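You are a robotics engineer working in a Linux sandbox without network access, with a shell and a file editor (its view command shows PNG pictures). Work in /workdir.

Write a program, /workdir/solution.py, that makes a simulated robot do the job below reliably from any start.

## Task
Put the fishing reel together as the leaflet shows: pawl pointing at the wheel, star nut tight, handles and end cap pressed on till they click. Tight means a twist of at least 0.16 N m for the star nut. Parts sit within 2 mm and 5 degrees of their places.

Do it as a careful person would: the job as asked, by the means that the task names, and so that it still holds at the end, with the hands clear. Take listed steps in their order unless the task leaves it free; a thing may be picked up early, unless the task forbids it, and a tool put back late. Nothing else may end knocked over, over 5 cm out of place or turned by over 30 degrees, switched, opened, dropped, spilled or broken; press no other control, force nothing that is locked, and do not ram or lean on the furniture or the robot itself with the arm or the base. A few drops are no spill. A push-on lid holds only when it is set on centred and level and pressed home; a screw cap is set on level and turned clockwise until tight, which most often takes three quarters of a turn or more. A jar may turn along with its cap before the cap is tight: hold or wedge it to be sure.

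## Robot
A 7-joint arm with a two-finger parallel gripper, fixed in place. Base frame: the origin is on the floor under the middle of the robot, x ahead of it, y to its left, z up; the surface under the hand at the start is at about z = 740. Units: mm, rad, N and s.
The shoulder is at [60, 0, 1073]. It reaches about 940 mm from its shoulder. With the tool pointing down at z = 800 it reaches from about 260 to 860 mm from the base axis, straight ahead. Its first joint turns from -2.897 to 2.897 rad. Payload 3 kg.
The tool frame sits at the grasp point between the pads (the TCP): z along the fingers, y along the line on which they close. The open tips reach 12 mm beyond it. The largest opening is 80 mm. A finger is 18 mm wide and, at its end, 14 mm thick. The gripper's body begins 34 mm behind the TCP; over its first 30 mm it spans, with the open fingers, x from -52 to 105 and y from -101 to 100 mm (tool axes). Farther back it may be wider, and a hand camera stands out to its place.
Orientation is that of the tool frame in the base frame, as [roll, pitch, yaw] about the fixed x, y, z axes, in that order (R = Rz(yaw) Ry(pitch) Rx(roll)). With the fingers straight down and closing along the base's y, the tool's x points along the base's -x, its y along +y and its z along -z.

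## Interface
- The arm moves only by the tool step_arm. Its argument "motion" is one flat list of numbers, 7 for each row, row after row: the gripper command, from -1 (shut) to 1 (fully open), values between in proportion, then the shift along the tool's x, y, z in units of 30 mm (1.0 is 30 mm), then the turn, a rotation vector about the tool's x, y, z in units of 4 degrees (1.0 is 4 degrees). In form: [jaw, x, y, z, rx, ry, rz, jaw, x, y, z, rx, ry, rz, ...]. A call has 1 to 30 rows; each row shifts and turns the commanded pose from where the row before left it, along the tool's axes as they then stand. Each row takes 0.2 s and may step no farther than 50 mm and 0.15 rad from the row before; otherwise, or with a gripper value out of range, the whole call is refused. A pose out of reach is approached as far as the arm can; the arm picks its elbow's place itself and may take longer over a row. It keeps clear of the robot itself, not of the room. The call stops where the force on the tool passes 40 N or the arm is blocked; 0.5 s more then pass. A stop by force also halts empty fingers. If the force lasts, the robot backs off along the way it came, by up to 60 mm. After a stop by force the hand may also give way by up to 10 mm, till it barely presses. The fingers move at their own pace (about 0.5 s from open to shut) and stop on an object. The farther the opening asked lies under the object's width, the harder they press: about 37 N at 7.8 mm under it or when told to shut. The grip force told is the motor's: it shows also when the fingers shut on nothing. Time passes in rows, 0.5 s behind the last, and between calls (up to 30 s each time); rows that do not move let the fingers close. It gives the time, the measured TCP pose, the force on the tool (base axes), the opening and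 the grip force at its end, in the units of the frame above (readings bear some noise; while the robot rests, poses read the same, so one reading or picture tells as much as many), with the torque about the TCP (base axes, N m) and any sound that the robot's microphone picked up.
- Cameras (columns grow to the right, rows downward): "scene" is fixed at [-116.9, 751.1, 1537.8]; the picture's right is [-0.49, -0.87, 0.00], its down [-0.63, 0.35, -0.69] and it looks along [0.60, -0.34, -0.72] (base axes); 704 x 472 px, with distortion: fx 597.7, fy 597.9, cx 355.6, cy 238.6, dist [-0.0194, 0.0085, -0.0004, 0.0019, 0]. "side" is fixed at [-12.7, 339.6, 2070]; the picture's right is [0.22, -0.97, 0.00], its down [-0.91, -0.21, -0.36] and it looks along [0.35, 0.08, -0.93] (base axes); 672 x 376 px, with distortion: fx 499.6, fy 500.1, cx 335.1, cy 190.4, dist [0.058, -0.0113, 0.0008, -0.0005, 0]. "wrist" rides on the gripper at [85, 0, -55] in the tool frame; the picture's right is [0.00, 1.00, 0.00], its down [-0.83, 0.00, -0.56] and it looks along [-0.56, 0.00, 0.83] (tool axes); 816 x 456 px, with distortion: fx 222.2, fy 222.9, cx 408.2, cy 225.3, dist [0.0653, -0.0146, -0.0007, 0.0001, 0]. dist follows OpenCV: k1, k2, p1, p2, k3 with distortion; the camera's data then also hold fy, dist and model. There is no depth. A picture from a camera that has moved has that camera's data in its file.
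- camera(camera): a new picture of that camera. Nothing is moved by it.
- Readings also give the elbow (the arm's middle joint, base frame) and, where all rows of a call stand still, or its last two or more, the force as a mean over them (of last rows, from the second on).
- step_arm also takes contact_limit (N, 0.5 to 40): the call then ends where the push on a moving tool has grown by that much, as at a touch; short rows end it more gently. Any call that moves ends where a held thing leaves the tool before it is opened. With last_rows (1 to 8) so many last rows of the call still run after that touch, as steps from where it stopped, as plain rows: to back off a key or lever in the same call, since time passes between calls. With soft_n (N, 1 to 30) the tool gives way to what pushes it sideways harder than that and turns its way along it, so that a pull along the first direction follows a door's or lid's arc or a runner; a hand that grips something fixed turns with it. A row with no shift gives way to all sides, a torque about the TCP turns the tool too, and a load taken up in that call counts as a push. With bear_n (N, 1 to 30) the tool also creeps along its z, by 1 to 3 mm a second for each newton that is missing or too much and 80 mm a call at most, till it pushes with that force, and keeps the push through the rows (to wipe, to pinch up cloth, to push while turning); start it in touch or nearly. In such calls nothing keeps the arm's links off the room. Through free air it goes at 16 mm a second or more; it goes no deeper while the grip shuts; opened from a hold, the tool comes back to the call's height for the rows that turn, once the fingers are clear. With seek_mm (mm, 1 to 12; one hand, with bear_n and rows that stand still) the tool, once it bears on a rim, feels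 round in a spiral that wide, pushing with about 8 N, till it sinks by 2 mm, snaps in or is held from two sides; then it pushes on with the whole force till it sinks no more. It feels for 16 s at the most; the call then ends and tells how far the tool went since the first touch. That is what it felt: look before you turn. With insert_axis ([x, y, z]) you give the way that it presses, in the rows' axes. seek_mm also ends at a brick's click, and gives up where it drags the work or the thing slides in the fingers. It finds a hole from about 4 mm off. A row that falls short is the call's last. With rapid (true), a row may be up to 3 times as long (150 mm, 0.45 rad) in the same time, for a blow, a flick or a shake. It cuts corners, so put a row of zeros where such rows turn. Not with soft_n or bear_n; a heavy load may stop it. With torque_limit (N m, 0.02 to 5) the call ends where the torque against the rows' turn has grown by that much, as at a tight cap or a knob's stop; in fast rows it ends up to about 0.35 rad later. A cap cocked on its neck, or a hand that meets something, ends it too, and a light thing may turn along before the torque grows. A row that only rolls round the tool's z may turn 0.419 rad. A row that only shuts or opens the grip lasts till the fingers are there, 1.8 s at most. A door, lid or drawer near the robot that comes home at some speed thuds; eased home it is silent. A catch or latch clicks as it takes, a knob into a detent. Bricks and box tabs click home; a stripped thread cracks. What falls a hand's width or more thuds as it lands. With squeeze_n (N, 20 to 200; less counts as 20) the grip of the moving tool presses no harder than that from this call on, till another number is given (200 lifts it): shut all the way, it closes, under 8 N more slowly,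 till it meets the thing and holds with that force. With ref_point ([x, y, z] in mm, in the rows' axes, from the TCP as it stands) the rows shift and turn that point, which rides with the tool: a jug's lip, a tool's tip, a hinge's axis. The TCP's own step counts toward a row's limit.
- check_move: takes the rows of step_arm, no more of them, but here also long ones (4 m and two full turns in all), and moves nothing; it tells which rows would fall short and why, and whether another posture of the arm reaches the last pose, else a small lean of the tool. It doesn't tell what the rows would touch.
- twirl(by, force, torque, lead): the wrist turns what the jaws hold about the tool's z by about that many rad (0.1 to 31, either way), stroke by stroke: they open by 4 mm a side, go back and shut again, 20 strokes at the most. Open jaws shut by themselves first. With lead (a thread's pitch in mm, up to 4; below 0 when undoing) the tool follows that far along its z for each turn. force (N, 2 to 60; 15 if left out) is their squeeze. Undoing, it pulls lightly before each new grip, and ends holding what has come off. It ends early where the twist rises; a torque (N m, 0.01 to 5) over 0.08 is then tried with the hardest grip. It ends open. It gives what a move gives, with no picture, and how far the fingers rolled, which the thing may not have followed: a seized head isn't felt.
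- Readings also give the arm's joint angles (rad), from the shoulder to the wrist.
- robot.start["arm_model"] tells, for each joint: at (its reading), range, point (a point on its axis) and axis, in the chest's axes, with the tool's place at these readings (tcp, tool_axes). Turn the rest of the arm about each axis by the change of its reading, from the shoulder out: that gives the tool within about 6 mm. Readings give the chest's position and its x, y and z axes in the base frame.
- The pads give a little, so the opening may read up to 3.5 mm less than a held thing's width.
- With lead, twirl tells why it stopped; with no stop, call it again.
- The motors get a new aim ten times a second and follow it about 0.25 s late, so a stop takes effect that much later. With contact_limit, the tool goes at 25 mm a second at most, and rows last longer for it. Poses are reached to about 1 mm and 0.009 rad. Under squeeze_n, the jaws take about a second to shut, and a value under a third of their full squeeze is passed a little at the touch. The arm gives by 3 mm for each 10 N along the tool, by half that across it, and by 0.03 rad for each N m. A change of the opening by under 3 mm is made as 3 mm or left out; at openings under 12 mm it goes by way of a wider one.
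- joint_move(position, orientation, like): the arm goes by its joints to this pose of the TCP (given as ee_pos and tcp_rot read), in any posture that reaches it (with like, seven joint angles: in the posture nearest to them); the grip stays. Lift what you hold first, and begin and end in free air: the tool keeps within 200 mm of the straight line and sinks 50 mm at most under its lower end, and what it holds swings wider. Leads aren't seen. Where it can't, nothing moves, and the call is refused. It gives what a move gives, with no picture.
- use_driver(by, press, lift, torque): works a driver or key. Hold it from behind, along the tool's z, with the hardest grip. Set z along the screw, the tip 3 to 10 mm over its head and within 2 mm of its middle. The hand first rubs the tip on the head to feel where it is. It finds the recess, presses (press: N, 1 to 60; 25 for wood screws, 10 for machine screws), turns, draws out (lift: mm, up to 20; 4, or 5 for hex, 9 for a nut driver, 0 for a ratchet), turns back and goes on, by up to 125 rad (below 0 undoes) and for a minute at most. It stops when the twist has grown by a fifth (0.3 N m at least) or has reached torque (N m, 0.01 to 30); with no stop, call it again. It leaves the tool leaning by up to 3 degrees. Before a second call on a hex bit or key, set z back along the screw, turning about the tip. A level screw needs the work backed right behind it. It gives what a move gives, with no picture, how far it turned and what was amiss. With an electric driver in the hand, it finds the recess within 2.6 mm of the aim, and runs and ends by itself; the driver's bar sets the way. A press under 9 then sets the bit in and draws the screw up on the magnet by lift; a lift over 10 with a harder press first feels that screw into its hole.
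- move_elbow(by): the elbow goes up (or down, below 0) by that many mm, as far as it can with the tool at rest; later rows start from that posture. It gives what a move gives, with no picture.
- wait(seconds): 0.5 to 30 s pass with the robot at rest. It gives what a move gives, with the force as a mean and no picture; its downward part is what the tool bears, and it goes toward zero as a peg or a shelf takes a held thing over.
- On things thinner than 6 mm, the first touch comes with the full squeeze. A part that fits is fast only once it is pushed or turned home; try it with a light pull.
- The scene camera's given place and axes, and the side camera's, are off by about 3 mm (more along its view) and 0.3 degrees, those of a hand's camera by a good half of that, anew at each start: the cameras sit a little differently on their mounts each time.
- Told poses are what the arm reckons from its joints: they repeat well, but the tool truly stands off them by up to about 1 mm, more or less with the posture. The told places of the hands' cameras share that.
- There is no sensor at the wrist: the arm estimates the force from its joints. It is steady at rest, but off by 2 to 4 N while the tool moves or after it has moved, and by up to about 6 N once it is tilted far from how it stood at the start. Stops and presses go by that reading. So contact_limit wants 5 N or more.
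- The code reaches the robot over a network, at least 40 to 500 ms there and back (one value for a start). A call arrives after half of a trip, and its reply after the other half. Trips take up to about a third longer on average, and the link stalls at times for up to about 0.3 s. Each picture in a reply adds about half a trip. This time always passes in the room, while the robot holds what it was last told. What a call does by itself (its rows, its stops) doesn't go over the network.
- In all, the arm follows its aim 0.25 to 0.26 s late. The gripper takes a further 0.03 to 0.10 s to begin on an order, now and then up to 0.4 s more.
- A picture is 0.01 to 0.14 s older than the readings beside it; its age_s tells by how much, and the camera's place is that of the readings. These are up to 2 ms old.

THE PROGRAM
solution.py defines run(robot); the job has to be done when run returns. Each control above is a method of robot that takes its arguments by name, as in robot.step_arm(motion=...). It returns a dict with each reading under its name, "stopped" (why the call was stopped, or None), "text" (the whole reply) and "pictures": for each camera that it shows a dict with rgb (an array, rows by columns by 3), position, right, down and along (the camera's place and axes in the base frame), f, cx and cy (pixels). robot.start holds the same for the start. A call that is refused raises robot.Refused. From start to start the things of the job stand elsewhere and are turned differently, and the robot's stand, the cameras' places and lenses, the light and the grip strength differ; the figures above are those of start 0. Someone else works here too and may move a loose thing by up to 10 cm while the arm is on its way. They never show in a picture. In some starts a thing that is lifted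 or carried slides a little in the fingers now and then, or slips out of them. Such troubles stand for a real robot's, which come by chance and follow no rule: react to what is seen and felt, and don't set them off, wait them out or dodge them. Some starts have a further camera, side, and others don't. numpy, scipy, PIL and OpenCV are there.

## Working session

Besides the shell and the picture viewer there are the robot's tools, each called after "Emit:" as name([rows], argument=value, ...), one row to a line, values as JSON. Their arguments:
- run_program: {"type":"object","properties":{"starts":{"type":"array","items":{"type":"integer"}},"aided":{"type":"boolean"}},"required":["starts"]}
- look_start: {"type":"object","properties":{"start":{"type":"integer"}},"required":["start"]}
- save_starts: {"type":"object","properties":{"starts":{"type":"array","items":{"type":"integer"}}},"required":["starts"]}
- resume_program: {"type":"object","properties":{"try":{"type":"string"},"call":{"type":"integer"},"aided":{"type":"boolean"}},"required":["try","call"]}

Start 0 reads:
clock: 0.0
ee_pos: [446.6, 220.9, 1114.9]
tcp_rot: [-3.141, 0.0, 3.142]
contact_force: [0.0, 0.0, 0.0]
wrist_torque: [0.0, 0.0, 0.0]
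gripper_width: 79.9
grip_force: 0.1
joint angles: [0.506, -0.342, 0.012, 2.32, 0.005, 1.162, 0.515]
elbow: [35.0, -13.1, 1398.1]
chest position: [-0.0, 0.1, 1072.8]
chest axes: [[1.0, -0.0002, 0.0], [0.0002, 1.0, 0.0], [0.0, 0.0, 1.0]]
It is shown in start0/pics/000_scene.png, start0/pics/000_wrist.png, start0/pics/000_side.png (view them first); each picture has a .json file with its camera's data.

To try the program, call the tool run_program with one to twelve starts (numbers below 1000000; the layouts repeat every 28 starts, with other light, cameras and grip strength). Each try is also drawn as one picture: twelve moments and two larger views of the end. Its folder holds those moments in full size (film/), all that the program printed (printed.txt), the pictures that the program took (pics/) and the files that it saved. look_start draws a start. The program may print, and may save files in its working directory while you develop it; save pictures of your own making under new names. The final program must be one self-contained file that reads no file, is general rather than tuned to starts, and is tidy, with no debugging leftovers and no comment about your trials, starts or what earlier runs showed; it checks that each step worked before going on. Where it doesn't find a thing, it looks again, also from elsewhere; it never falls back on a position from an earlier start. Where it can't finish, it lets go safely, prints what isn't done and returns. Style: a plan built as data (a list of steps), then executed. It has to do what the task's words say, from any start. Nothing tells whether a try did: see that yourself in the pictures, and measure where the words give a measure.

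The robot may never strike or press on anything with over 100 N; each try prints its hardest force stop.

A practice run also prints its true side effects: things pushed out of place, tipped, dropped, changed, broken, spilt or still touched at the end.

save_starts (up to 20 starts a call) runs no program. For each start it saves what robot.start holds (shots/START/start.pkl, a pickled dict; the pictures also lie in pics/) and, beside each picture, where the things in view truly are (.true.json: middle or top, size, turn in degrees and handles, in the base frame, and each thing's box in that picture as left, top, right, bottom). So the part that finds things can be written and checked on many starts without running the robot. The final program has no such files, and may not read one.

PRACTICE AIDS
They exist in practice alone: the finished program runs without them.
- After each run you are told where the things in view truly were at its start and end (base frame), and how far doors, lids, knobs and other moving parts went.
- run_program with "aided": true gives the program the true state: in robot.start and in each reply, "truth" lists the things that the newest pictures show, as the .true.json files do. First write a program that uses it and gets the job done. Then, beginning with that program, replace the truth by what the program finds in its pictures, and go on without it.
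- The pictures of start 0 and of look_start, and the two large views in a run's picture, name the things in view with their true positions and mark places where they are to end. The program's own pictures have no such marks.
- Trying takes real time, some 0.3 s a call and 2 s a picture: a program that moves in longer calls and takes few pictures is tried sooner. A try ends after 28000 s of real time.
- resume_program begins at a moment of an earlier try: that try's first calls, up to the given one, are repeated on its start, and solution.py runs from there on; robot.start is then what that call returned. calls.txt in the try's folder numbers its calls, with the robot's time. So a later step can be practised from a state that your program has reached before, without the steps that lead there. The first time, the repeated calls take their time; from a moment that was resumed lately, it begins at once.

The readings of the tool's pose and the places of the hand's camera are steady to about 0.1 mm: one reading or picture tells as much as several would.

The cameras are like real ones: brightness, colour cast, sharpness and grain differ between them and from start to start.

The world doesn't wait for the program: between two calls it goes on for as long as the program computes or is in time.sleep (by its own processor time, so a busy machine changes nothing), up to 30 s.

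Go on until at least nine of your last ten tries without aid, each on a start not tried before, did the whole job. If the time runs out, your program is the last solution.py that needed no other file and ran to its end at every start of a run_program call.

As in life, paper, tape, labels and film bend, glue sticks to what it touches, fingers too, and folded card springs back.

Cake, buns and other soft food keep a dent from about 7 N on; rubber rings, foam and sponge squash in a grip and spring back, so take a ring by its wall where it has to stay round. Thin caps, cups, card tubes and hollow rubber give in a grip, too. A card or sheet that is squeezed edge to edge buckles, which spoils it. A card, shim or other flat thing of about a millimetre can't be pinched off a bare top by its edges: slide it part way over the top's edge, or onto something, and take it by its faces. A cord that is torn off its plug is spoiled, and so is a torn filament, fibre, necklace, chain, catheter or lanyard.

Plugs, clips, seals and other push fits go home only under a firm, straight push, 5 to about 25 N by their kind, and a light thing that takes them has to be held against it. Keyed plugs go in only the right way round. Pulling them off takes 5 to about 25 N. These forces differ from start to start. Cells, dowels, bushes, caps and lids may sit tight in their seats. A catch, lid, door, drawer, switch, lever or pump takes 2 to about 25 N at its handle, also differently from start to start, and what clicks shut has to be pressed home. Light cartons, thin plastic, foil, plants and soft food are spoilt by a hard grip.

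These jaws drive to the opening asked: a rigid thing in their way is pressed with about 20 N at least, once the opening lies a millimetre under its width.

```bash
cd /workdir; ls -laR . | head -50; cat start0/pics/*.json; nproc; free -g; python3 -c "import cv2, scipy, numpy; print(cv2.__version__, scipy.__version__, numpy.__version__)"; pip list 2>/dev/null
```

```text
.:
total 16
drwxr-xr-x  4 agent agent 4096 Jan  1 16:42 .
drwxr-xr-x 22 root  root  4096 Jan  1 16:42 ..
drwxr-xr-x  2 agent agent 4096 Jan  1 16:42 pics
drwxr-xr-x  3 agent agent 4096 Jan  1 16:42 start0

./pics:
total 8
drwxr-xr-x 2 agent agent 4096 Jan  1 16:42 .
drwxr-xr-x 4 agent agent 4096 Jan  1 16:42 ..

./start0:
total 12
drwxr-xr-x 3 agent agent 4096 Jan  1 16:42 .
drwxr-xr-x 4 agent agent 4096 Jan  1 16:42 ..
drwxr-xr-x 2 agent agent 4096 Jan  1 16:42 pics

./start0/pics:
total 1320
drwxr-xr-x 2 agent agent   4096 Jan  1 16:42 .
drwxr-xr-x 3 agent agent   4096 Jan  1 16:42 ..
-rw-r--r-- 1 agent agent    275 Jan  1  1970 000_scene.json
-rw-r--r-- 1 agent agent 522619 Jan  1  1970 000_scene.png
-rw-r--r-- 1 agent agent    272 Jan  1  1970 000_side.json
-rw-r--r-- 1 agent agent 353973 Jan  1  1970 000_side.png
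-rw-r--r-- 1 agent agent    269 Jan  1  1970 000_wrist.json
-rw-r--r-- 1 agent agent 446704 Jan  1  1970 000_wrist.png
{"position": [-116.9, 751.1, 1537.8], "right": [-0.4917, -0.8708, 0.0], "down": [-0.6286, 0.355, -0.692], "along": [0.6026, -0.3402, -0.7219], "f": 597.7, "cx": 355.6, "cy": 238.6, "fy": 597.9, "dist": [-0.0194, 0.0085, -0.0004, 0.0019, 0], "model": "radial", "age_s": 0.069}{"position": [-12.7, 339.6, 2070.0], "right": [0.2247, -0.9744, 0.0], "down": [-0.91, -0.2099, -0.3577], "along": [0.3485, 0.0804, -0.9339], "f": 499.6, "cx": 335.1, "cy": 190.4, "fy": 500.1, "dist": [0.058, -0.0113, 0.0008, -0.0005, 0], "model": "radial", "age_s": 0.084}{"position": [361.0, 220.9, 1169.4], "right": [0.0006, 1.0, 0.0004], "down": [0.8272, -0.0008, 0.5619], "along": [0.5619, 0.0, -0.8273], "f": 222.2, "cx": 408.2, "cy": 225.3, "fy": 222.9, "dist": [0.0653, -0.0146, -0.0007, 0.0001, 0], "model": "radial", "age_s": 0.045}2
               total        used        free      shared  buff/cache   available
Mem:               3           0           3           0           0           3
Swap:              0           0           0
4.12.0 1.16.1 2.3.5
```

View /workdir/start0/pics/000_scene.png

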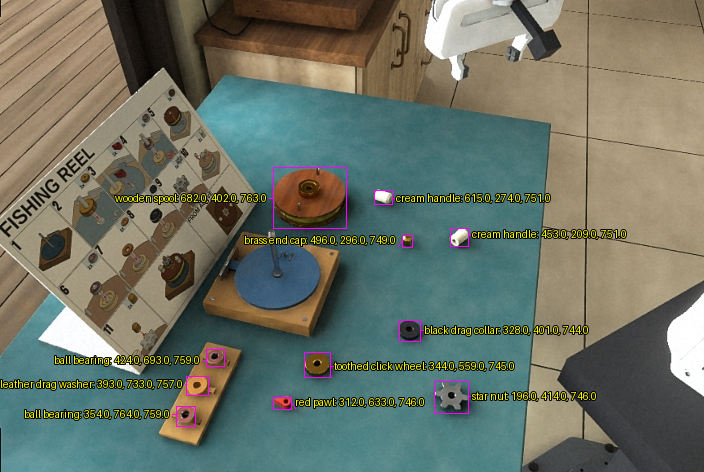

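View /workdir/start0/pics/000_wrist.png

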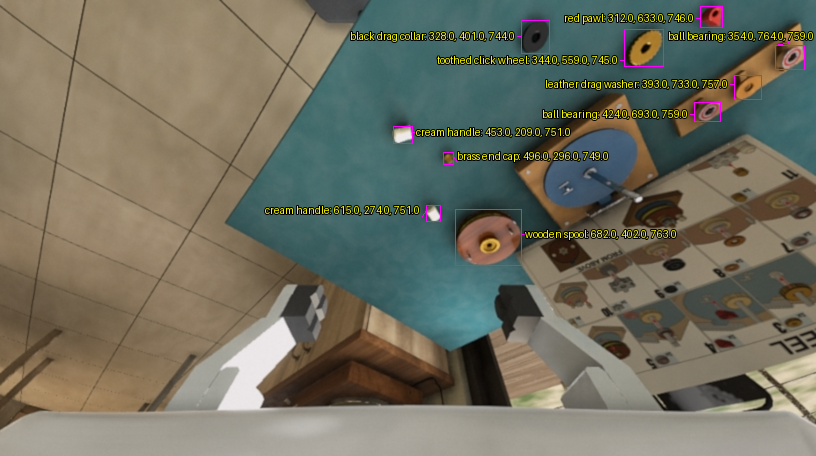

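View /workdir/start0/pics/000_side.png

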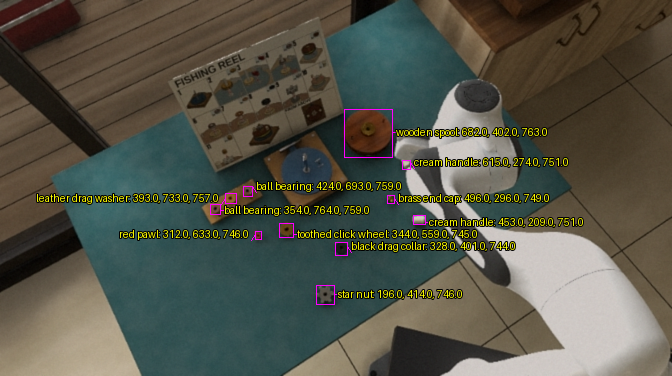

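Emit:
save_starts(starts=[0,1,2,3,4,5,6,7,8,9,10,11,12,13,14,15,16,17,18,19])

```text
shots/0: start.pkl, pics/000_scene.true.json, pics/000_wrist.true.json, pics/000_side.true.json
shots/1: start.pkl, pics/000_scene.true.json, pics/000_wrist.true.json, pics/000_side.true.json
shots/2: start.pkl, pics/000_scene.true.json, pics/000_wrist.true.json, pics/000_side.true.json
shots/3: start.pkl, pics/000_scene.true.json, pics/000_wrist.true.json, pics/000_side.true.json
shots/4: start.pkl, pics/000_scene.true.json, pics/000_wrist.true.json, pics/000_side.true.json
shots/5: start.pkl, pics/000_scene.true.json, pics/000_wrist.true.json, pics/000_side.true.json
shots/6: start.pkl, pics/000_scene.true.json, pics/000_wrist.true.json, pics/000_side.true.json
shots/7: start.pkl, pics/000_scene.true.json, pics/000_wrist.true.json, pics/000_side.true.json
shots/8: start.pkl, pics/000_scene.true.json, pics/000_wrist.true.json, pics/000_side.true.json
shots/9: start.pkl, pics/000_scene.true.json, pics/000_wrist.true.json, pics/000_side.true.json
shots/10: start.pkl, pics/000_scene.true.json, pics/000_wrist.true.json, pics/000_side.true.json
shots/11: start.pkl, pics/000_scene.true.json, pics/000_wrist.true.json, pics/000_side.true.json
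shots/12: start.pkl, pics/000_scene.true.json, pics/000_wrist.true.json, pics/000_side.true.json
shots/13: start.pkl, pics/000_scene.true.json, pics/000_wrist.true.json, pics/000_side.true.json
shots/14: start.pkl, pics/000_scene.true.json, pics/000_wrist.true.json, pics/000_side.true.json
shots/15: start.pkl, pics/000_scene.true.json, pics/000_wrist.true.json, pics/000_side.true.json
shots/16: start.pkl, pics/000_scene.true.json, pics/000_wrist.true.json, pics/000_side.true.json
shots/17: start.pkl, pics/000_scene.true.json, pics/000_wrist.true.json, pics/000_side.true.json
shots/18: start.pkl, pics/000_scene.true.json, pics/000_wrist.true.json, pics/000_side.true.json
shots/19: start.pkl, pics/000_scene.true.json, pics/000_wrist.true.json, pics/000_side.true.json
```

Emit:
look_start(start=1)

```text
clock: 0.0
ee_pos: [289.3, 475.1, 1071.7]
tcp_rot: [3.141, 0.0, -3.141]
contact_force: [0.0, 0.0, 0.0]
wrist_torque: [0.0, 0.0, 0.0]
gripper_width: 79.9
grip_force: 0.1
joint angles: [1.105, -0.059, 0.016, 2.136, 0.002, 1.063, 1.121]
elbow: [87.1, 58.0, 1393.1]
chest position: [0.1, 0.1, 1073.1]
chest axes: [[1.0, 0.0, 0.0], [0.0, 1.0, 0.0], [0.0, 0.0, 1.0]]
pictures: runs/002_start1/pics/000_scene.png, runs/002_start1/pics/000_wrist.png, runs/002_start1/pics/000_side.png
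```

Emit:
save_starts(starts=[20,21,22,23,24,25,26,27,28,29,30,31,32,33,34,35,36,37,38,39])

```text
shots/20: start.pkl, pics/000_scene.true.json, pics/000_wrist.true.json, pics/000_side.true.json
shots/21: start.pkl, pics/000_scene.true.json, pics/000_wrist.true.json, pics/000_side.true.json
shots/22: start.pkl, pics/000_scene.true.json, pics/000_wrist.true.json, pics/000_side.true.json
shots/23: start.pkl, pics/000_scene.true.json, pics/000_wrist.true.json, pics/000_side.true.json
shots/24: start.pkl, pics/000_scene.true.json, pics/000_wrist.true.json, pics/000_side.true.json
shots/25: start.pkl, pics/000_scene.true.json, pics/000_wrist.true.json, pics/000_side.true.json
shots/26: start.pkl, pics/000_scene.true.json, pics/000_wrist.true.json, pics/000_side.true.json
shots/27: start.pkl, pics/000_scene.true.json, pics/000_wrist.true.json, pics/000_side.true.json
shots/28: start.pkl, pics/000_scene.true.json, pics/000_wrist.true.json, pics/000_side.true.json
shots/29: start.pkl, pics/000_scene.true.json, pics/000_wrist.true.json, pics/000_side.true.json
shots/30: start.pkl, pics/000_scene.true.json, pics/000_wrist.true.json, pics/000_side.true.json
shots/31: start.pkl, pics/000_scene.true.json, pics/000_wrist.true.json, pics/000_side.true.json
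shots/32: start.pkl, pics/000_scene.true.json, pics/000_wrist.true.json, pics/000_side.true.json
shots/33: start.pkl, pics/000_scene.true.json, pics/000_wrist.true.json, pics/000_side.true.json
shots/34: start.pkl, pics/000_scene.true.json, pics/000_wrist.true.json, pics/000_side.true.json
shots/35: start.pkl, pics/000_scene.true.json, pics/000_wrist.true.json, pics/000_side.true.json
shots/36: start.pkl, pics/000_scene.true.json, pics/000_wrist.true.json, pics/000_side.true.json
shots/37: start.pkl, pics/000_scene.true.json, pics/000_wrist.true.json, pics/000_side.true.json
shots/38: start.pkl, pics/000_scene.true.json, pics/000_wrist.true.json, pics/000_side.true.json
shots/39: start.pkl, pics/000_scene.true.json, pics/000_wrist.true.json, pics/000_side.true.json
```

```bash
cd /workdir; cat shots/0/pics/000_scene.true.json; echo; python3 -c "
import pickle
s=pickle.load(open('shots/0/start.pkl','rb'))
for k,v in s.items():
    if k!='pictures': print(k,':',v)
for k,v in s['pictures'].items(): print(k,{a:(b if a!='rgb' else b.shape) for a,b in v.items()})
"; ls shots/*/pics | head -40
```

```text
{"time_s": 0.0, "things": [{"name": "toothed click wheel", "centre": [344.0, 559.0, 745.0], "size": [37.0, 37.0, 10.0], "yaw": 113.0, "tilt": 0, "foot_top_z": [740.0, 750.0], "box": [304, 352, 330, 377]}, {"name": "ball bearing", "centre": [354.0, 764.0, 759.0], "size": [26.0, 26.0, 8.0], "yaw": -45.0, "tilt": 0, "foot_top_z": [755.0, 763.0], "box": [176, 406, 195, 426]}, {"name": "wooden spool", "centre": [682.0, 402.0, 763.0], "size": [140.0, 140.0, 47.0], "yaw": -46.0, "tilt": 0, "foot_top_z": [740.0, 787.0], "box": [273, 167, 346, 228]}, {"name": "ball bearing", "centre": [424.0, 693.0, 759.0], "size": [26.0, 26.0, 8.0], "yaw": -45.0, "tilt": 0, "foot_top_z": [755.0, 763.0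], "box": [206, 349, 224, 366]}, {"name": "leather drag washer", "centre": [393.0, 733.0, 757.0], "size": [30.0, 30.0, 4.0], "yaw": -39.0, "tilt": 0, "foot_top_z": [755.0, 759.0], "box": [186, 376, 208, 395]}, {"name": "black drag collar", "centre": [328.0, 401.0, 744.0], "size": [34.0, 34.0, 9.0], "yaw": -135.0, "tilt": 0, "foot_top_z": [740.0, 749.0], "box": [399, 320, 420, 341]}, {"name": "red pawl", "centre": [312.0, 633.0, 746.0], "size": [27.0, 14.0, 12.0], "yaw": -130.0, "tilt": 0, "foot_top_z": [740.0, 752.0], "box": [273, 397, 291, 409]}, {"name": "star nut", "centre": [196.0, 414.0, 746.0], "size": [48.0, 44.0, 13.0], "yaw": 111.0, "tilt": 0, "foot_top_z": [740.0, 753.0], "box": [434, 381, 468, 413]}, {"name": "brass end cap", "centre": [496.0, 296.0, 749.0], "size": [18.0, 18.0, 18.0], "yaw": -105.0, "tilt": 0, "foot_top_z": [740.0, 758.0], "box": [402, 235, 412, 247]}, {"name": "cream handle", "centre": [615.0, 274.0, 751.0], "size": [23.0, 23.0, 31.0], "yaw": 30.0, "tilt": 88, "foot_top_z": [739.0, 763.0], "box": [374, 190, 392, 204]}, {"name": "cream handle", "centre": [453.0, 209.0, 751.0], "size": [23.0, 23.0, 31.0], "yaw": 105.0, "tilt": 88, "foot_top_z": [739.0, 763.0], "box": [450, 228, 468, 246]}]}
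stopped : None
text : clock: 0.0
ee_pos: [446.6, 220.9, 1114.9]
tcp_rot: [-3.141, 0.0, 3.142]
contact_force: [0.0, 0.0, 0.0]
wrist_torque: [0.0, 0.0, 0.0]
gripper_width: 79.9
grip_force: 0.1
joint angles: [0.506, -0.342, 0.012, 2.32, 0.005, 1.162, 0.515]
elbow: [35.0, -13.1, 1398.1]
chest position: [-0.0, 0.1, 1072.8]
chest axes: [[1.0, -0.0002, 0.0], [0.0002, 1.0, 0.0], [0.0, 0.0, 1.0]]
clock : 0.0
ee_pos : [446.6, 220.9, 1114.9]
tcp_rot : [-3.141, 0.0, 3.142]
contact_force : [0.0, 0.0, 0.0]
wrist_torque : [0.0, 0.0, 0.0]
gripper_width : 79.9
grip_force : 0.1
joint angles : [0.506, -0.342, 0.012, 2.32, 0.005, 1.162, 0.515]
elbow : [35.0, -13.1, 1398.1]
chest position : [-0.0, 0.1, 1072.8]
chest axes : [[1.0, -0.0002, 0.0], [0.0002, 1.0, 0.0], [0.0, 0.0, 1.0]]
arm_model : {'at': [0.50545, -0.34156, 0.01222, 2.32007, 0.00541, 1.16309, 0.51522], 'range': [[-2.86234, 2.86234], [-1.72788, 1.72788], [-2.86234, 2.86234], [0.10472, 3.03687], [-2.86234, 2.86234], [-0.57596, 3.12414], [-3.64774, 2.07694]], 'point': [[60.0, 0.0, 0.0], [60.0, 0.0, 0.0], [-32.6, -51.2, 297.7], [34.9, -12.7, 325.4], [370.0, 177.4, 248.9], [370.0, 177.4, 248.9], [446.5, 220.8, 141.9]], 'axis': [[0.0, 0.0, 1.0], [-0.4842, 0.875, 0.0], [-0.2931, -0.1622, 0.9422], [-0.4942, 0.8693, -0.0041], [0.7989, 0.4523, -0.3965], [-0.4924, 0.8704, 0.0009], [-0.0004, 0.0008, -1.0]], 'slides': [False, False, False, False, False, False, False], 'tcp': [446.5, 220.9, 41.9], 'tool_axes': [[-1.0, 0.0003, 0.0004], [0.0003, 1.0, 0.0007], [-0.0004, 0.0008, -1.0]]}
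scene {'position': array([-116.9,  751.1, 1537.8]), 'right': array([-0.4917, -0.8708,  0.    ]), 'down': array([-0.6286,  0.355 , -0.692 ]), 'along': array([ 0.6026, -0.3402, -0.7219]), 'f': 597.7, 'cx': 355.6, 'cy': 238.6, 'fy': 597.9, 'dist': array([-0.0194,  0.0085, -0.0004,  0.0019,  0.    ]), 'model': 'radial', 'age_s': 0.069, 'rgb': (472, 704, 3)}
wrist {'position': array([ 361. ,  220.9, 1169.4]), 'right': array([6.e-04, 1.e+00, 4.e-04]), 'down': array([ 8.272e-01, -8.000e-04,  5.619e-01]), 'along': array([ 0.5619,  0.    , -0.8273]), 'f': 222.2, 'cx': 408.2, 'cy': 225.3, 'fy': 222.9, 'dist': array([ 0.0653, -0.0146, -0.0007,  0.0001,  0.    ]), 'model': 'radial', 'age_s': 0.045, 'rgb': (456, 816, 3)}
side {'position': array([ -12.7,  339.6, 2070. ]), 'right': array([ 0.2247, -0.9744,  0.    ]), 'down': array([-0.91  , -0.2099, -0.3577]), 'along': array([ 0.3485,  0.0804, -0.9339]), 'f': 499.6, 'cx': 335.1, 'cy': 190.4, 'fy': 500.1, 'dist': array([ 0.058 , -0.0113,  0.0008, -0.0005,  0.    ]), 'model': 'radial', 'age_s': 0.084, 'rgb': (376, 672, 3)}
shots/0/pics:
000_scene.json
000_scene.png
000_scene.true.json
000_side.json
000_side.png
000_side.true.json
000_wrist.json
000_wrist.png
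000_wrist.true.json

shots/1/pics:
000_scene.json
000_scene.png
000_scene.true.json
000_side.json
000_side.png
000_side.true.json
000_wrist.json
000_wrist.png
000_wrist.true.json

shots/10/pics:
000_scene.json
000_scene.png
000_scene.true.json
000_side.json
000_side.png
000_side.true.json
000_wrist.json
000_wrist.png
000_wrist.true.json

shots/11/pics:
000_scene.json
000_scene.png
000_scene.true.json
000_side.json
000_side.png
000_side.true.json
```

View /workdir/runs/002_start1/pics/000_scene.png

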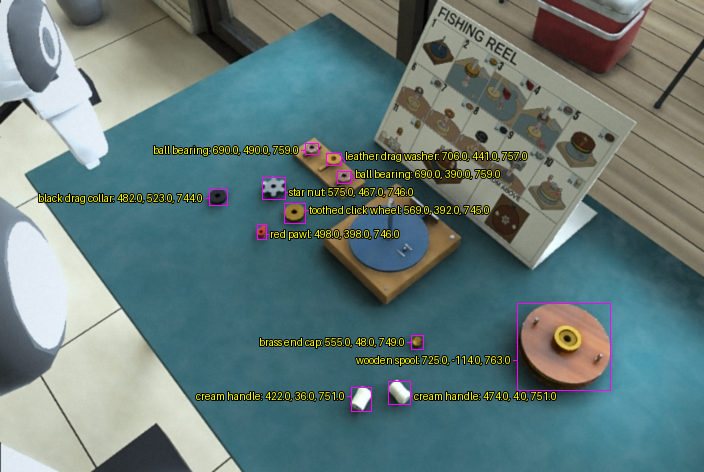

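View /workdir/runs/002_start1/pics/000_wrist.png

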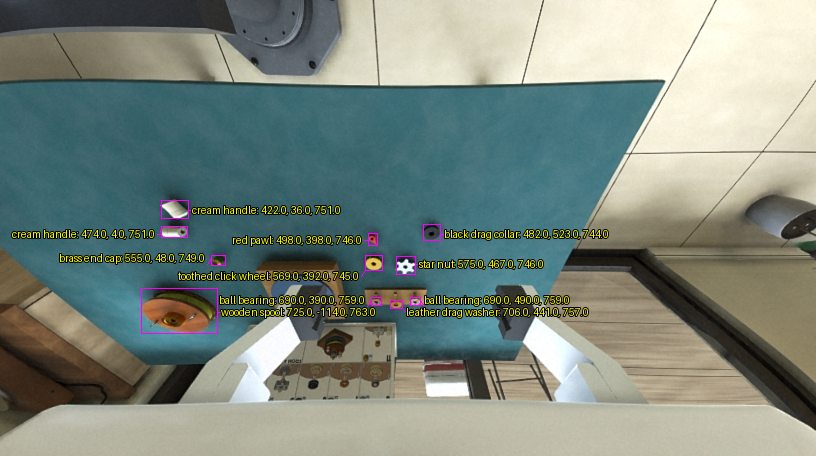

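```bash
cd /workdir; mkdir -p dev viz; cat > dev/survey.py <<'E'
import json,glob,pickle,numpy as np,cv2
for s in range(40):
    th={}
    for f in glob.glob(f'shots/{s}/pics/*.true.json'):
        for t in json.load(open(f))['things']:
            th[(t['name'],tuple(t['centre']))]=t
    st=pickle.load(open(f'shots/{s}/start.pkl','rb'))
    print(s,st['ee_pos'],list(st['pictures']),[ (p['rgb'].shape[:2],p['f']) for p in st['pictures'].values()], st['pictures']['scene']['position'])
    if s<28:
      print('   ','; '.join(f"{k[0].split()[-1]} {int(t['centre'][0])},{int(t['centre'][1])},{int(t['centre'][2])} y{int(t['yaw'])}"+(f" t{t['tilt']}" if t['tilt'] else '') for k,t in sorted(th.items())))
for g in range(3):
    ims=[]
    for s in range(g*12,g*12+12):
        im=cv2.imread(f'shots/{s}/pics/000_scene.png'); im=cv2.resize(im,(600,402)); cv2.putText(im,str(s),(5,25),0,0.9,(0,0,255),2); ims.append(im)
    cv2.imwrite(f'viz/m{g}.png',np.vstack([np.hstack(ims[i*3:i*3+3]) for i in range(4)]))
E
python3 dev/survey.py
```

```text
0 [446.6, 220.9, 1114.9] ['scene', 'wrist', 'side'] [((472, 704), 597.7), ((456, 816), 222.2), ((376, 672), 499.6)] [-116.9  751.1 1537.8]
    bearing 354,764,759 y-45; bearing 424,693,759 y-45; collar 328,401,744 y-135; cap 496,296,749 y-105; handle 453,209,751 y105 t88; handle 615,274,751 y30 t88; washer 393,733,757 y-39; pawl 312,633,746 y-130; nut 196,414,746 y111; wheel 344,559,745 y113; spool 682,402,763 y-46
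1 [289.3, 475.1, 1071.7] ['scene', 'wrist', 'side'] [((472, 704), 608.8), ((456, 816), 222.2), ((376, 672), 370.4)] [ 199.4 -214.  1663.6]
    bearing 690,390,759 y-90; bearing 690,490,759 y-90; collar 482,523,744 y165; cap 555,48,749 y21; handle 422,36,751 y-161 t88; handle 474,4,751 y88 t88; washer 706,441,757 y-90; pawl 498,398,746 y-152; nut 575,467,746 y-7; wheel 569,392,745 y-112; spool 725,-114,763 y103
2 [228.4, 342.8, 1063.1] ['scene', 'wrist', 'side'] [((472, 704), 546.9), ((456, 816), 222.2), ((376, 672), 447.4)] [ 725.6 -243.6 1564.1]
    bearing 424,693,759 y-45; bearing 495,622,759 y-45; collar 346,465,744 y-167; cap 415,398,749 y-11; handle 460,260,751 y120 t88; handle 559,145,751 y87 t88; washer 459,664,756 y-54 t26; pawl 517,362,746 y91; nut 296,533,746 y-22; wheel 421,534,745 y89; spool 774,266,763 y158
3 [299.0, -382.5, 1122.0] ['scene', 'wrist', 'side'] [((472, 704), 606.2), ((456, 816), 222.2), ((376, 672), 388.1)] [ 230.   569.3 1499.6]
    bearing 740,140,759 y-90; bearing 740,240,759 y-90; collar 562,130,744 y-153; cap 434,-184,749 y21; handle 521,-292,751 y-142 t88; handle 611,-357,751 y102 t88; washer 746,195,757 y-101 t27; pawl 500,43,746 y41; nut 361,62,746 y89; wheel 566,31,745 y7; spool 756,-323,763 y166
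4 [401.4, 352.2, 1062.0] ['scene', 'wrist', 'side'] [((472, 704), 585.1), ((456, 816), 222.2), ((376, 672), 454.9)] [-338.9  674.4 1468.1]
    bearing 354,764,759 y-45; bearing 424,693,759 y-45; collar 342,471,744 y96; cap 566,338,749 y167; handle 482,247,751 y77 t88; handle 614,366,751 y128 t88; washer 397,734,757 y-41; pawl 278,437,746 y71; nut 253,808,746 y146; wheel 340,649,745 y-111; spool 697,450,763 y-59
5 [377.8, -216.9, 1122.9] ['scene', 'wrist', 'side'] [((472, 704), 604.2), ((456, 816), 222.2), ((376, 672), 412.6)] [ 500.7 -441.  1637.1]
    bearing 790,290,759 y-90; bearing 790,390,759 y-90; collar 610,175,744 y147; cap 583,-6,749 y164; handle 479,-52,751 y-136 t88; handle 627,-19,751 y-106 t88; washer 790,340,757 y-90; pawl 577,258,746 y-164; nut 617,316,746 y-18; wheel 712,249,745 y-58; spool 783,-123,763 y-175
6 [99.3, 383.9, 1091.6] ['scene', 'wrist', 'side'] [((472, 704), 597.4), ((456, 816), 222.2), ((376, 672), 463.7)] [ 726.  -307.5 1451.9]
    bearing 424,693,759 y-45; bearing 495,622,759 y-45; collar 341,625,744 y9; cap 507,359,749 y166; handle 553,188,751 y-106 t88; handle 615,211,751 y96 t88; washer 472,663,757 y-43 t27; pawl 432,289,746 y-110; nut 291,416,746 y5; wheel 420,573,745 y75; spool 725,328,763 y126
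7 [504.1, 17.6, 1099.1] ['scene', 'wrist', 'side'] [((472, 704), 501.5), ((456, 816), 222.2), ((376, 672), 406.5)] [ 272.2  676.8 1601.8]
    bearing 690,290,759 y-90; bearing 690,390,759 y-90; collar 572,448,744 y72; cap 513,-28,749 y-14; handle 541,-177,751 y-9 t88; handle 658,-159,751 y-18 t88; washer 694,342,757 y-91; pawl 413,265,746 y153; nut 413,448,746 y-64; wheel 505,292,745 y-128; spool 382,97,763 y-165
8 [271.3, 471.1, 1042.6] ['scene', 'wrist', 'side'] [((472, 704), 621.2), ((456, 816), 222.2), ((376, 672), 435.6)] [ 450.7 -370.5 1419.7]
    bearing 424,693,759 y-45; bearing 495,622,759 y-45; collar 354,699,744 y169; cap 497,240,749 y84; handle 431,307,751 y99 t88; handle 618,288,751 y60 t88; washer 461,661,757 y-47; pawl 276,493,746 y64; nut 363,480,746 y128; wheel 457,555,745 y-169; spool 767,353,763 y82
9 [376.8, -170.2, 1145.8] ['scene', 'wrist', 'side'] [((472, 704), 583.5), ((456, 816), 222.2), ((376, 672), 464.0)] [ 288.7  564.2 1628.1]
    bearing 740,190,759 y-90; bearing 740,290,759 y-90; collar 673,364,744 y145; cap 614,-94,749 y-114; handle 478,-31,751 y166 t88; handle 582,-248,751 y86 t88; washer 749,238,757 y-81; pawl 457,120,746 y30; nut 483,197,746 y-103; wheel 521,114,745 y-42; spool 739,-163,763 y-3
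10 [287.2, 410.8, 1124.9] ['scene', 'wrist', 'side'] [((472, 704), 533.4), ((456, 816), 222.2), ((376, 672), 453.9)] [ 659.1 -139.  1493.4]
    bearing 318,799,759 y-45; bearing 389,728,759 y-45; collar 253,750,744 y61; cap 573,478,749 y-123; handle 496,359,751 y140 t88; handle 551,274,751 y-158 t88; washer 357,766,757 y-42; pawl 319,611,746 y44; nut 229,625,746 y27; wheel 311,676,745 y19; spool 709,411,763 y17
11 [494.6, -81.6, 1067.3] ['scene', 'wrist', 'side'] [((472, 704), 500.3), ((456, 816), 222.2), ((376, 672), 467.9)] [ 405.9  610.5 1610.4]
    bearing 690,190,759 y-90; bearing 690,290,759 y-90; collar 521,182,744 y43; cap 649,-104,749 y133; handle 442,-306,751 y22 t88; handle 526,-157,751 y-52 t88; washer 695,246,756 y-90 t25; pawl 385,191,746 y38; nut 477,310,746 y-147; wheel 484,104,745 y-102; spool 580,-294,763 y-16
12 [397.9, 100.1, 1063.3] ['scene', 'wrist', 'side'] [((472, 704), 546.4), ((456, 816), 222.2), ((376, 672), 425.5)] [ 238.3 -574.7 1561.7]
    bearing 740,190,759 y-90; bearing 740,290,759 y-90; collar 824,97,744 y-89; cap 660,-177,749 y-70; handle 462,-247,751 y19 t88; handle 600,-200,751 y100 t88; washer 754,245,757 y-84 t27; pawl 573,80,746 y158; nut 474,265,746 y32; wheel 651,227,745 y49; spool 704,-322,763 y95
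13 [426.4, -293.7, 1123.3] ['scene', 'wrist', 'side'] [((472, 704), 530.6), ((456, 816), 222.2), ((376, 672), 499.6)] [ 346.5  642.9 1485.3]
    bearing 690,140,759 y-90; bearing 690,240,759 y-90; collar 502,94,744 y6; cap 522,-193,749 y-125; handle 450,-284,751 y100 t88; handle 543,-306,751 y22 t88; washer 701,189,757 y-90; pawl 568,113,746 y86; nut 586,288,746 y-32; wheel 627,135,745 y-171; spool 684,-317,763 y-165
14 [367.4, -317.0, 1050.6] ['scene', 'wrist', 'side'] [((472, 704), 509.8), ((456, 816), 222.2), ((376, 672), 489.1)] [ 279.7  799.8 1511.2]
    bearing 740,240,759 y-90; bearing 740,340,759 y-90; collar 668,234,744 y158; cap 694,-81,749 y56; handle 582,-15,751 y159 t88; handle 605,-154,751 y-49 t88; washer 740,290,757 y-90; pawl 512,232,746 y119; nut 650,482,746 y131; wheel 584,219,745 y-81; spool 644,-309,763 y-23
15 [348.2, -190.8, 1089.7] ['scene', 'wrist', 'side'] [((472, 704), 594.0), ((456, 816), 222.2), ((376, 672), 457.6)] [ 280.5 -727.1 1575.9]
    bearing 740,90,759 y-90; bearing 740,190,759 y-90; collar 557,-75,744 y-69; cap 539,-172,749 y95; handle 475,-125,751 y177 t88; handle 619,-373,751 y-50 t88; washer 740,140,757 y-90; pawl 585,70,746 y90; nut 475,154,746 y102; wheel 670,74,745 y36; spool 823,-419,763 y44
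16 [205.3, 498.7, 1133.3] ['scene', 'wrist', 'side'] [((472, 704), 621.2), ((456, 816), 222.2), ((376, 672), 436.5)] [ 431.2 -370.8 1913.5]
    bearing 429,688,758 y-46 t30; bearing 495,622,759 y-45; collar 385,598,744 y-163; cap 646,240,749 y-43; handle 547,152,751 y107 t88; handle 666,180,751 y-59 t88; washer 463,660,757 y-46; pawl 475,425,746 y114; nut 295,429,746 y59; wheel 392,452,745 y148; spool 781,274,763 y63
17 [350.9, 384.9, 1088.4] ['scene', 'wrist', 'side'] [((472, 704), 596.5), ((456, 816), 222.2), ((376, 672), 499.6)] [  -4.3 -536.  1447.7]
    bearing 690,190,759 y-90; bearing 690,290,759 y-90; collar 521,50,744 y30; cap 527,-2,749 y179; handle 631,-133,751 y44 t88; handle 702,-270,751 y-136 t88; washer 695,246,756 y-86 t26; pawl 486,184,746 y-114; nut 384,94,746 y7; wheel 565,138,745 y146; spool 396,-61,763 y-169
18 [418.9, 59.4, 1077.5] ['scene', 'wrist', 'side'] [((472, 704), 513.1), ((456, 816), 222.2), ((376, 672), 483.0)] [  35.  -534.6 1391.1]
    bearing 690,140,759 y-90; bearing 690,240,759 y-90; collar 520,324,744 y118; cap 486,-20,749 y-88; handle 470,-185,751 y175 t88; handle 487,-317,751 y-40 t88; washer 696,191,757 y-84; pawl 514,58,746 y125; nut 594,253,746 y-118; wheel 514,133,745 y12; spool 610,-228,763 y-175
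19 [455.3, 256.1, 1109.0] ['scene', 'wrist', 'side'] [((472, 704), 564.0), ((456, 816), 222.2), ((376, 672), 473.4)] [ 808.9  -82.6 1617.1]
    bearing 389,728,759 y-45; bearing 460,658,759 y-45; collar 257,464,744 y-160; cap 432,257,749 y-142; handle 612,235,751 y-72 t88; handle 635,162,751 y-68 t88; washer 424,693,757 y-45; pawl 369,451,746 y70; nut 329,594,746 y-75; wheel 423,573,745 y-63; spool 720,357,763 y-28
20 [432.7, 219.3, 1081.0] ['scene', 'wrist', 'side'] [((472, 704), 504.0), ((456, 816), 222.2), ((376, 672), 431.3)] [-188.4  847.3 1472.7]
    bearing 389,728,759 y-45; bearing 460,658,759 y-45; collar 489,708,744 y-26; cap 427,370,749 y-158; handle 537,342,751 y-161 t88; handle 575,271,751 y-68 t88; washer 424,693,757 y-45; pawl 358,420,746 y-59; nut 175,629,746 y175; wheel 329,514,745 y25; spool 726,417,763 y48
21 [291.2, 478.2, 1111.9] ['scene', 'wrist', 'side'] [((472, 704), 568.2), ((456, 816), 222.2), ((376, 672), 499.6)] [ 485.4 -152.9 1583.8]
    bearing 318,799,759 y-45; bearing 389,728,759 y-45; collar 276,670,744 y-125; cap 464,428,749 y130; handle 481,364,751 y50 t88; handle 630,269,751 y-70 t88; washer 356,767,757 y-51; pawl 265,489,746 y-180; nut 127,790,746 y104; wheel 296,583,745 y164; spool 710,396,763 y-35
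22 [419.2, -292.3, 1117.3] ['scene', 'wrist', 'side'] [((472, 704), 512.5), ((456, 816), 222.2), ((376, 672), 398.7)] [ 111.4  544.9 1425.4]
    bearing 690,148,758 y-94 t28; bearing 690,240,759 y-90; collar 445,194,744 y-69; cap 457,-165,749 y65; handle 428,-243,751 y175 t88; handle 557,-157,751 y-81 t88; washer 698,195,757 y-100 t27; pawl 607,161,746 y133; nut 494,262,746 y-111; wheel 533,104,745 y-62; spool 771,-357,763 y96
23 [388.3, 162.5, 1068.0] ['scene', 'wrist', 'side'] [((472, 704), 501.2), ((456, 816), 222.2), ((376, 672), 411.3)] [ 193.3 -765.  1371.4]
    bearing 740,90,759 y-90; bearing 740,190,759 y-90; collar 571,-102,744 y75; cap 561,-262,749 y-123; handle 499,-288,751 y7 t88; handle 556,-443,751 y12 t88; washer 740,140,757 y-90; pawl 604,94,746 y111; nut 643,194,746 y24; wheel 792,26,745 y-129; spool 698,-315,763 y-63
24 [376.9, -99.1, 1058.1] ['scene', 'wrist', 'side'] [((472, 704), 571.1), ((456, 816), 222.2), ((376, 672), 450.0)] [-178.9 -536.1 1668.4]
    bearing 587,-389,759 y-135; bearing 658,-318,759 y-135; collar 284,-325,744 y-141; cap 203,-364,749 y126; handle 110,-581,751 y-11 t88; handle 154,-448,751 y96 t88; washer 631,-366,757 y-138; pawl 400,-317,746 y118; nut 520,-198,746 y-71; wheel 530,-358,745 y-96; spool 299,-682,763 y-9
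25 [406.3, -222.0, 1112.8] ['scene', 'wrist', 'side'] [((472, 704), 547.4), ((456, 816), 222.2), ((376, 672), 499.6)] [ 248.1  603.1 1548.7]
    bearing 690,140,759 y-90; bearing 690,240,759 y-90; collar 650,341,744 y88; cap 476,-138,749 y139; handle 403,-134,751 y-40 t88; handle 427,-275,751 y-170 t88; washer 690,190,757 y-90; pawl 490,-15,746 y-68; nut 369,224,746 y-47; wheel 611,124,745 y-95; spool 698,-227,763 y-175
26 [338.1, 446.2, 1095.3] ['scene', 'wrist', 'side'] [((472, 704), 591.3), ((456, 816), 222.2), ((376, 672), 430.9)] [ 543.9 -248.  1661. ]
    bearing 424,693,759 y-45; bearing 495,622,759 y-45; collar 396,477,744 y-149; cap 608,267,749 y-26; handle 597,129,751 y138 t88; handle 667,340,751 y132 t88; washer 462,669,756 y-46 t25; pawl 245,520,746 y-137; nut 339,564,746 y-14; wheel 465,531,745 y-79; spool 816,270,763 y-15
27 [372.4, -285.6, 1087.1] ['scene', 'wrist', 'side'] [((472, 704), 621.2), ((456, 816), 222.2), ((376, 672), 484.2)] [ 118.1  503.3 1922.6]
    bearing 740,140,759 y-90; bearing 740,240,759 y-90; collar 437,178,744 y38; cap 574,-88,749 y-52; handle 493,-254,751 y-177 t88; handle 561,-232,751 y12 t88; washer 740,190,757 y-90; pawl 506,68,746 y111; nut 646,119,746 y0; wheel 645,200,745 y18; spool 747,-220,763 y58
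28 [192.6, 499.5, 1054.1] ['scene', 'wrist', 'side'] [((472, 704), 567.4), ((456, 816), 222.2), ((376, 672), 499.6)] [ 557.9  -82.1 1609.5]
29 [528.5, -156.4, 1123.5] ['scene', 'wrist', 'side'] [((472, 704), 458.5), ((456, 816), 222.2), ((376, 672), 499.6)] [ 295.4  622.8 1664.3]
30 [415.7, 250.0, 1056.1] ['scene', 'wrist', 'side'] [((472, 704), 543.2), ((456, 816), 222.2), ((376, 672), 428.4)] [ 751.3 -291.9 1503.7]
31 [333.4, -230.1, 1070.5] ['scene', 'wrist', 'side'] [((472, 704), 606.4), ((456, 816), 222.2), ((376, 672), 499.6)] [ 232.7  559.8 1512. ]
32 [437.1, 292.2, 1063.7] ['scene', 'wrist', 'side'] [((472, 704), 574.7), ((456, 816), 222.2), ((376, 672), 462.4)] [ 410.  -269.8 1443.4]
33 [519.1, 70.8, 1057.0] ['scene', 'wrist', 'side'] [((472, 704), 558.9), ((456, 816), 222.2), ((376, 672), 407.5)] [ 463.8 -601.4 1408.8]
34 [431.1, -31.1, 1092.8] ['scene', 'wrist', 'side'] [((472, 704), 613.4), ((456, 816), 222.2), ((376, 672), 378.3)] [-110.7  410.8 1618. ]
35 [365.2, -222.9, 1114.8] ['scene', 'wrist', 'side'] [((472, 704), 504.0), ((456, 816), 222.2), ((376, 672), 465.9)] [ 154.8  585.2 1624.5]
36 [389.5, 33.0, 1071.2] ['scene', 'wrist', 'side'] [((472, 704), 574.2), ((456, 816), 222.2), ((376, 672), 388.0)] [ 770.4  -87.9 1631.3]
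37 [411.4, 257.1, 1079.6] ['scene', 'wrist', 'side'] [((472, 704), 556.6), ((456, 816), 222.2), ((376, 672), 403.7)] [ 420.1 -589.6 1528.2]
38 [-31.6, 474.9, 1099.5] ['scene', 'wrist', 'side'] [((472, 704), 535.9), ((456, 816), 222.2), ((376, 672), 499.6)] [ 768.3 -157.6 1520.2]
39 [389.6, -242.9, 1146.5] ['scene', 'wrist', 'side'] [((472, 704), 510.7), ((456, 816), 222.2), ((376, 672), 499.6)] [ 202.2  669.7 1492.7]
```

View /workdir/viz/m0.png

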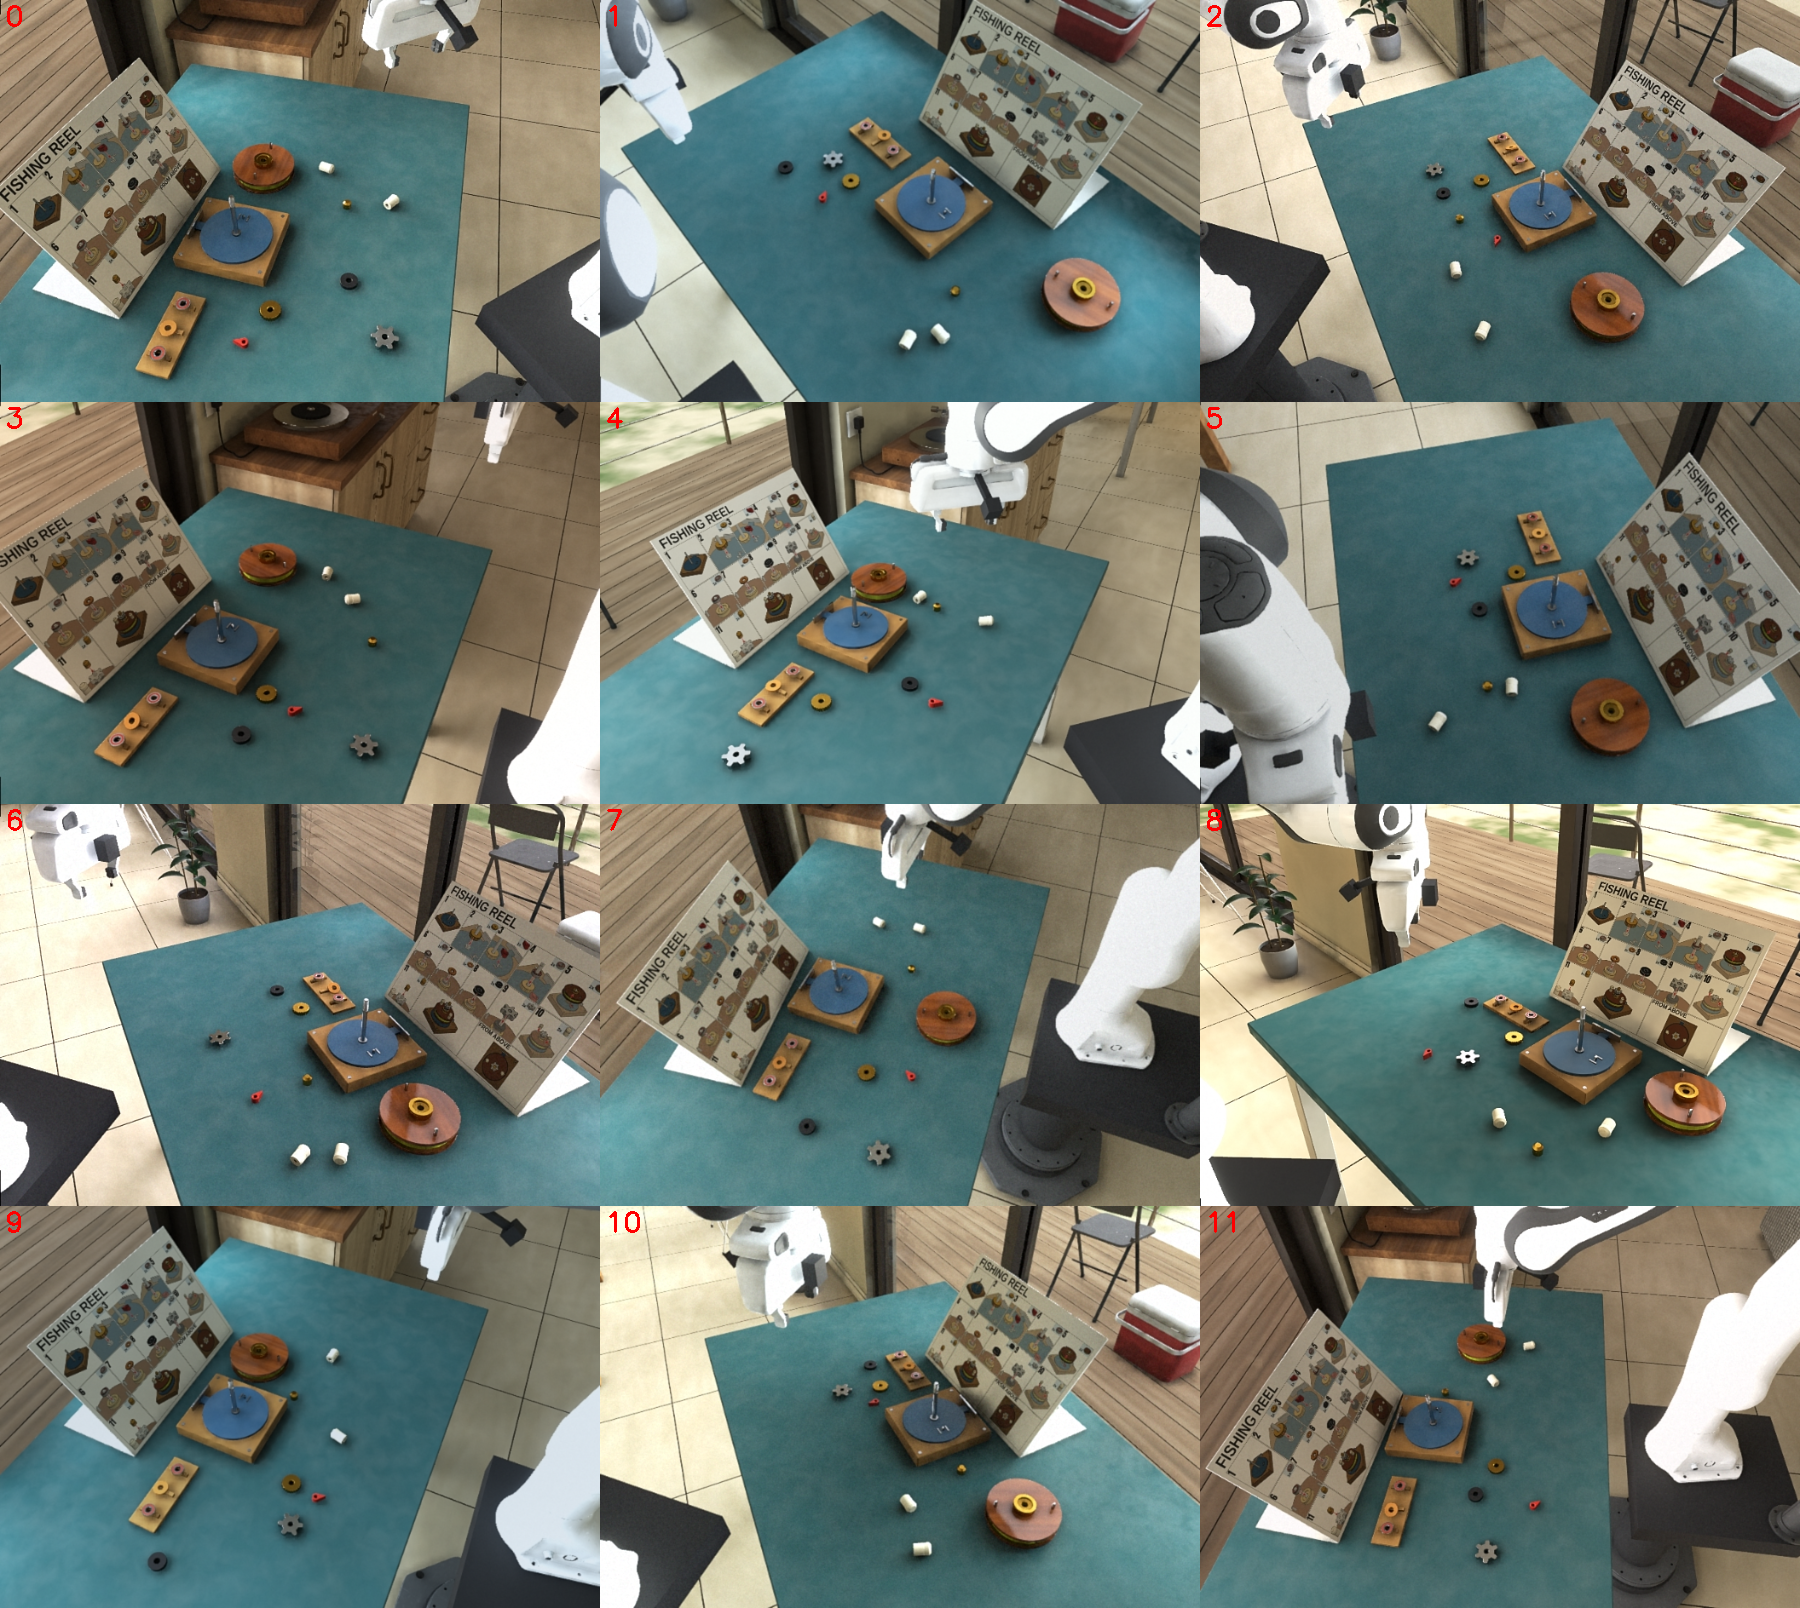

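```bash
cd /workdir; cat > dev/util.py <<'E'
import json,glob,pickle,numpy as np,cv2
def loadpic(path):
    p=json.load(open(path[:-4]+'.json'))
    for k in ('position','right','down','along','dist'): p[k]=np.array(p[k],float)
    p['rgb']=cv2.imread(path)[:,:,::-1].copy()
    return p
def camR(p): return np.array([p['right'],p['down'],p['along']])
def project(p,X):
    X=np.asarray(X,float); c=(X-p['position'])@camR(p).T
    x,y=c[...,0]/c[...,2],c[...,1]/c[...,2]
    k1,k2,p1,p2,k3=p['dist']; r2=x*x+y*y; s=1+r2*(k1+r2*(k2+r2*k3))
    return np.stack([p['f']*(x*s+2*p1*x*y+p2*(r2+2*x*x))+p['cx'],p['fy']*(y*s+p1*(r2+2*y*y)+2*p2*x*y)+p['cy']],-1)
def ray(p,uv):
    uv=np.asarray(uv,float); xd=(uv[...,0]-p['cx'])/p['f']; yd=(uv[...,1]-p['cy'])/p['fy']
    k1,k2,p1,p2,k3=p['dist']; x,y=xd,yd
    for _ in range(20):
        r2=x*x+y*y; s=1+r2*(k1+r2*(k2+r2*k3))
        x,y=(xd-2*p1*x*y-p2*(r2+2*x*x))/s,(yd-p1*(r2+2*y*y)-2*p2*x*y)/s
    return np.stack([x,y,np.ones_like(x)],-1)@camR(p)
def onplane(p,uv,z):
    d=ray(p,uv); return p['position']+d*((z-p['position'][2])/d[...,2])[...,None]
def ortho(p,c,half,res,z,ex=(0,-1,0),ey=(-1,0,0)):
    n=int(2*half/res); g=(np.arange(n)-n/2+.5)*res
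    X=np.array([c[0],c[1],z])+g[None,:,None]*np.array(ex)+g[:,None,None]*np.array(ey)
    uv=project(p,X).astype(np.float32)
    return cv2.remap(p['rgb'],uv[...,0],uv[...,1],cv2.INTER_CUBIC)
def save(name,im): cv2.imwrite(name,np.ascontiguousarray(im[:,:,::-1]))
def start(s): return pickle.load(open(f'/workdir/shots/{s}/start.pkl','rb'))
def truth(s):
    th={}
    for f in glob.glob(f'/workdir/shots/{s}/pics/*.true.json'):
        for t in json.load(open(f))['things']: th[(t['name'],tuple(t['centre']))]=t
    return list(th.values())
def tri(obs):
    A=np.zeros((3,3));b=np.zeros(3)
    for p,uv in obs:
        d=ray(p,uv); d=d/np.linalg.norm(d); M=np.eye(3)-np.outer(d,d); A+=M; b+=M@p['position']
    return np.linalg.solve(A,b)
E
cat > /tmp/a.py <<'E'
import sys; sys.path.insert(0,'dev')
from util import *
ims=[]
for s in (27,18):
    st=start(s)
    ims.append(np.hstack([ortho(st['pictures'][c],(700,0),450,1.1,740) for c in ('scene','side')]))
save('viz/a.png',np.vstack(ims))
E
python3 /tmp/a.py
```

```text
(no output)
```

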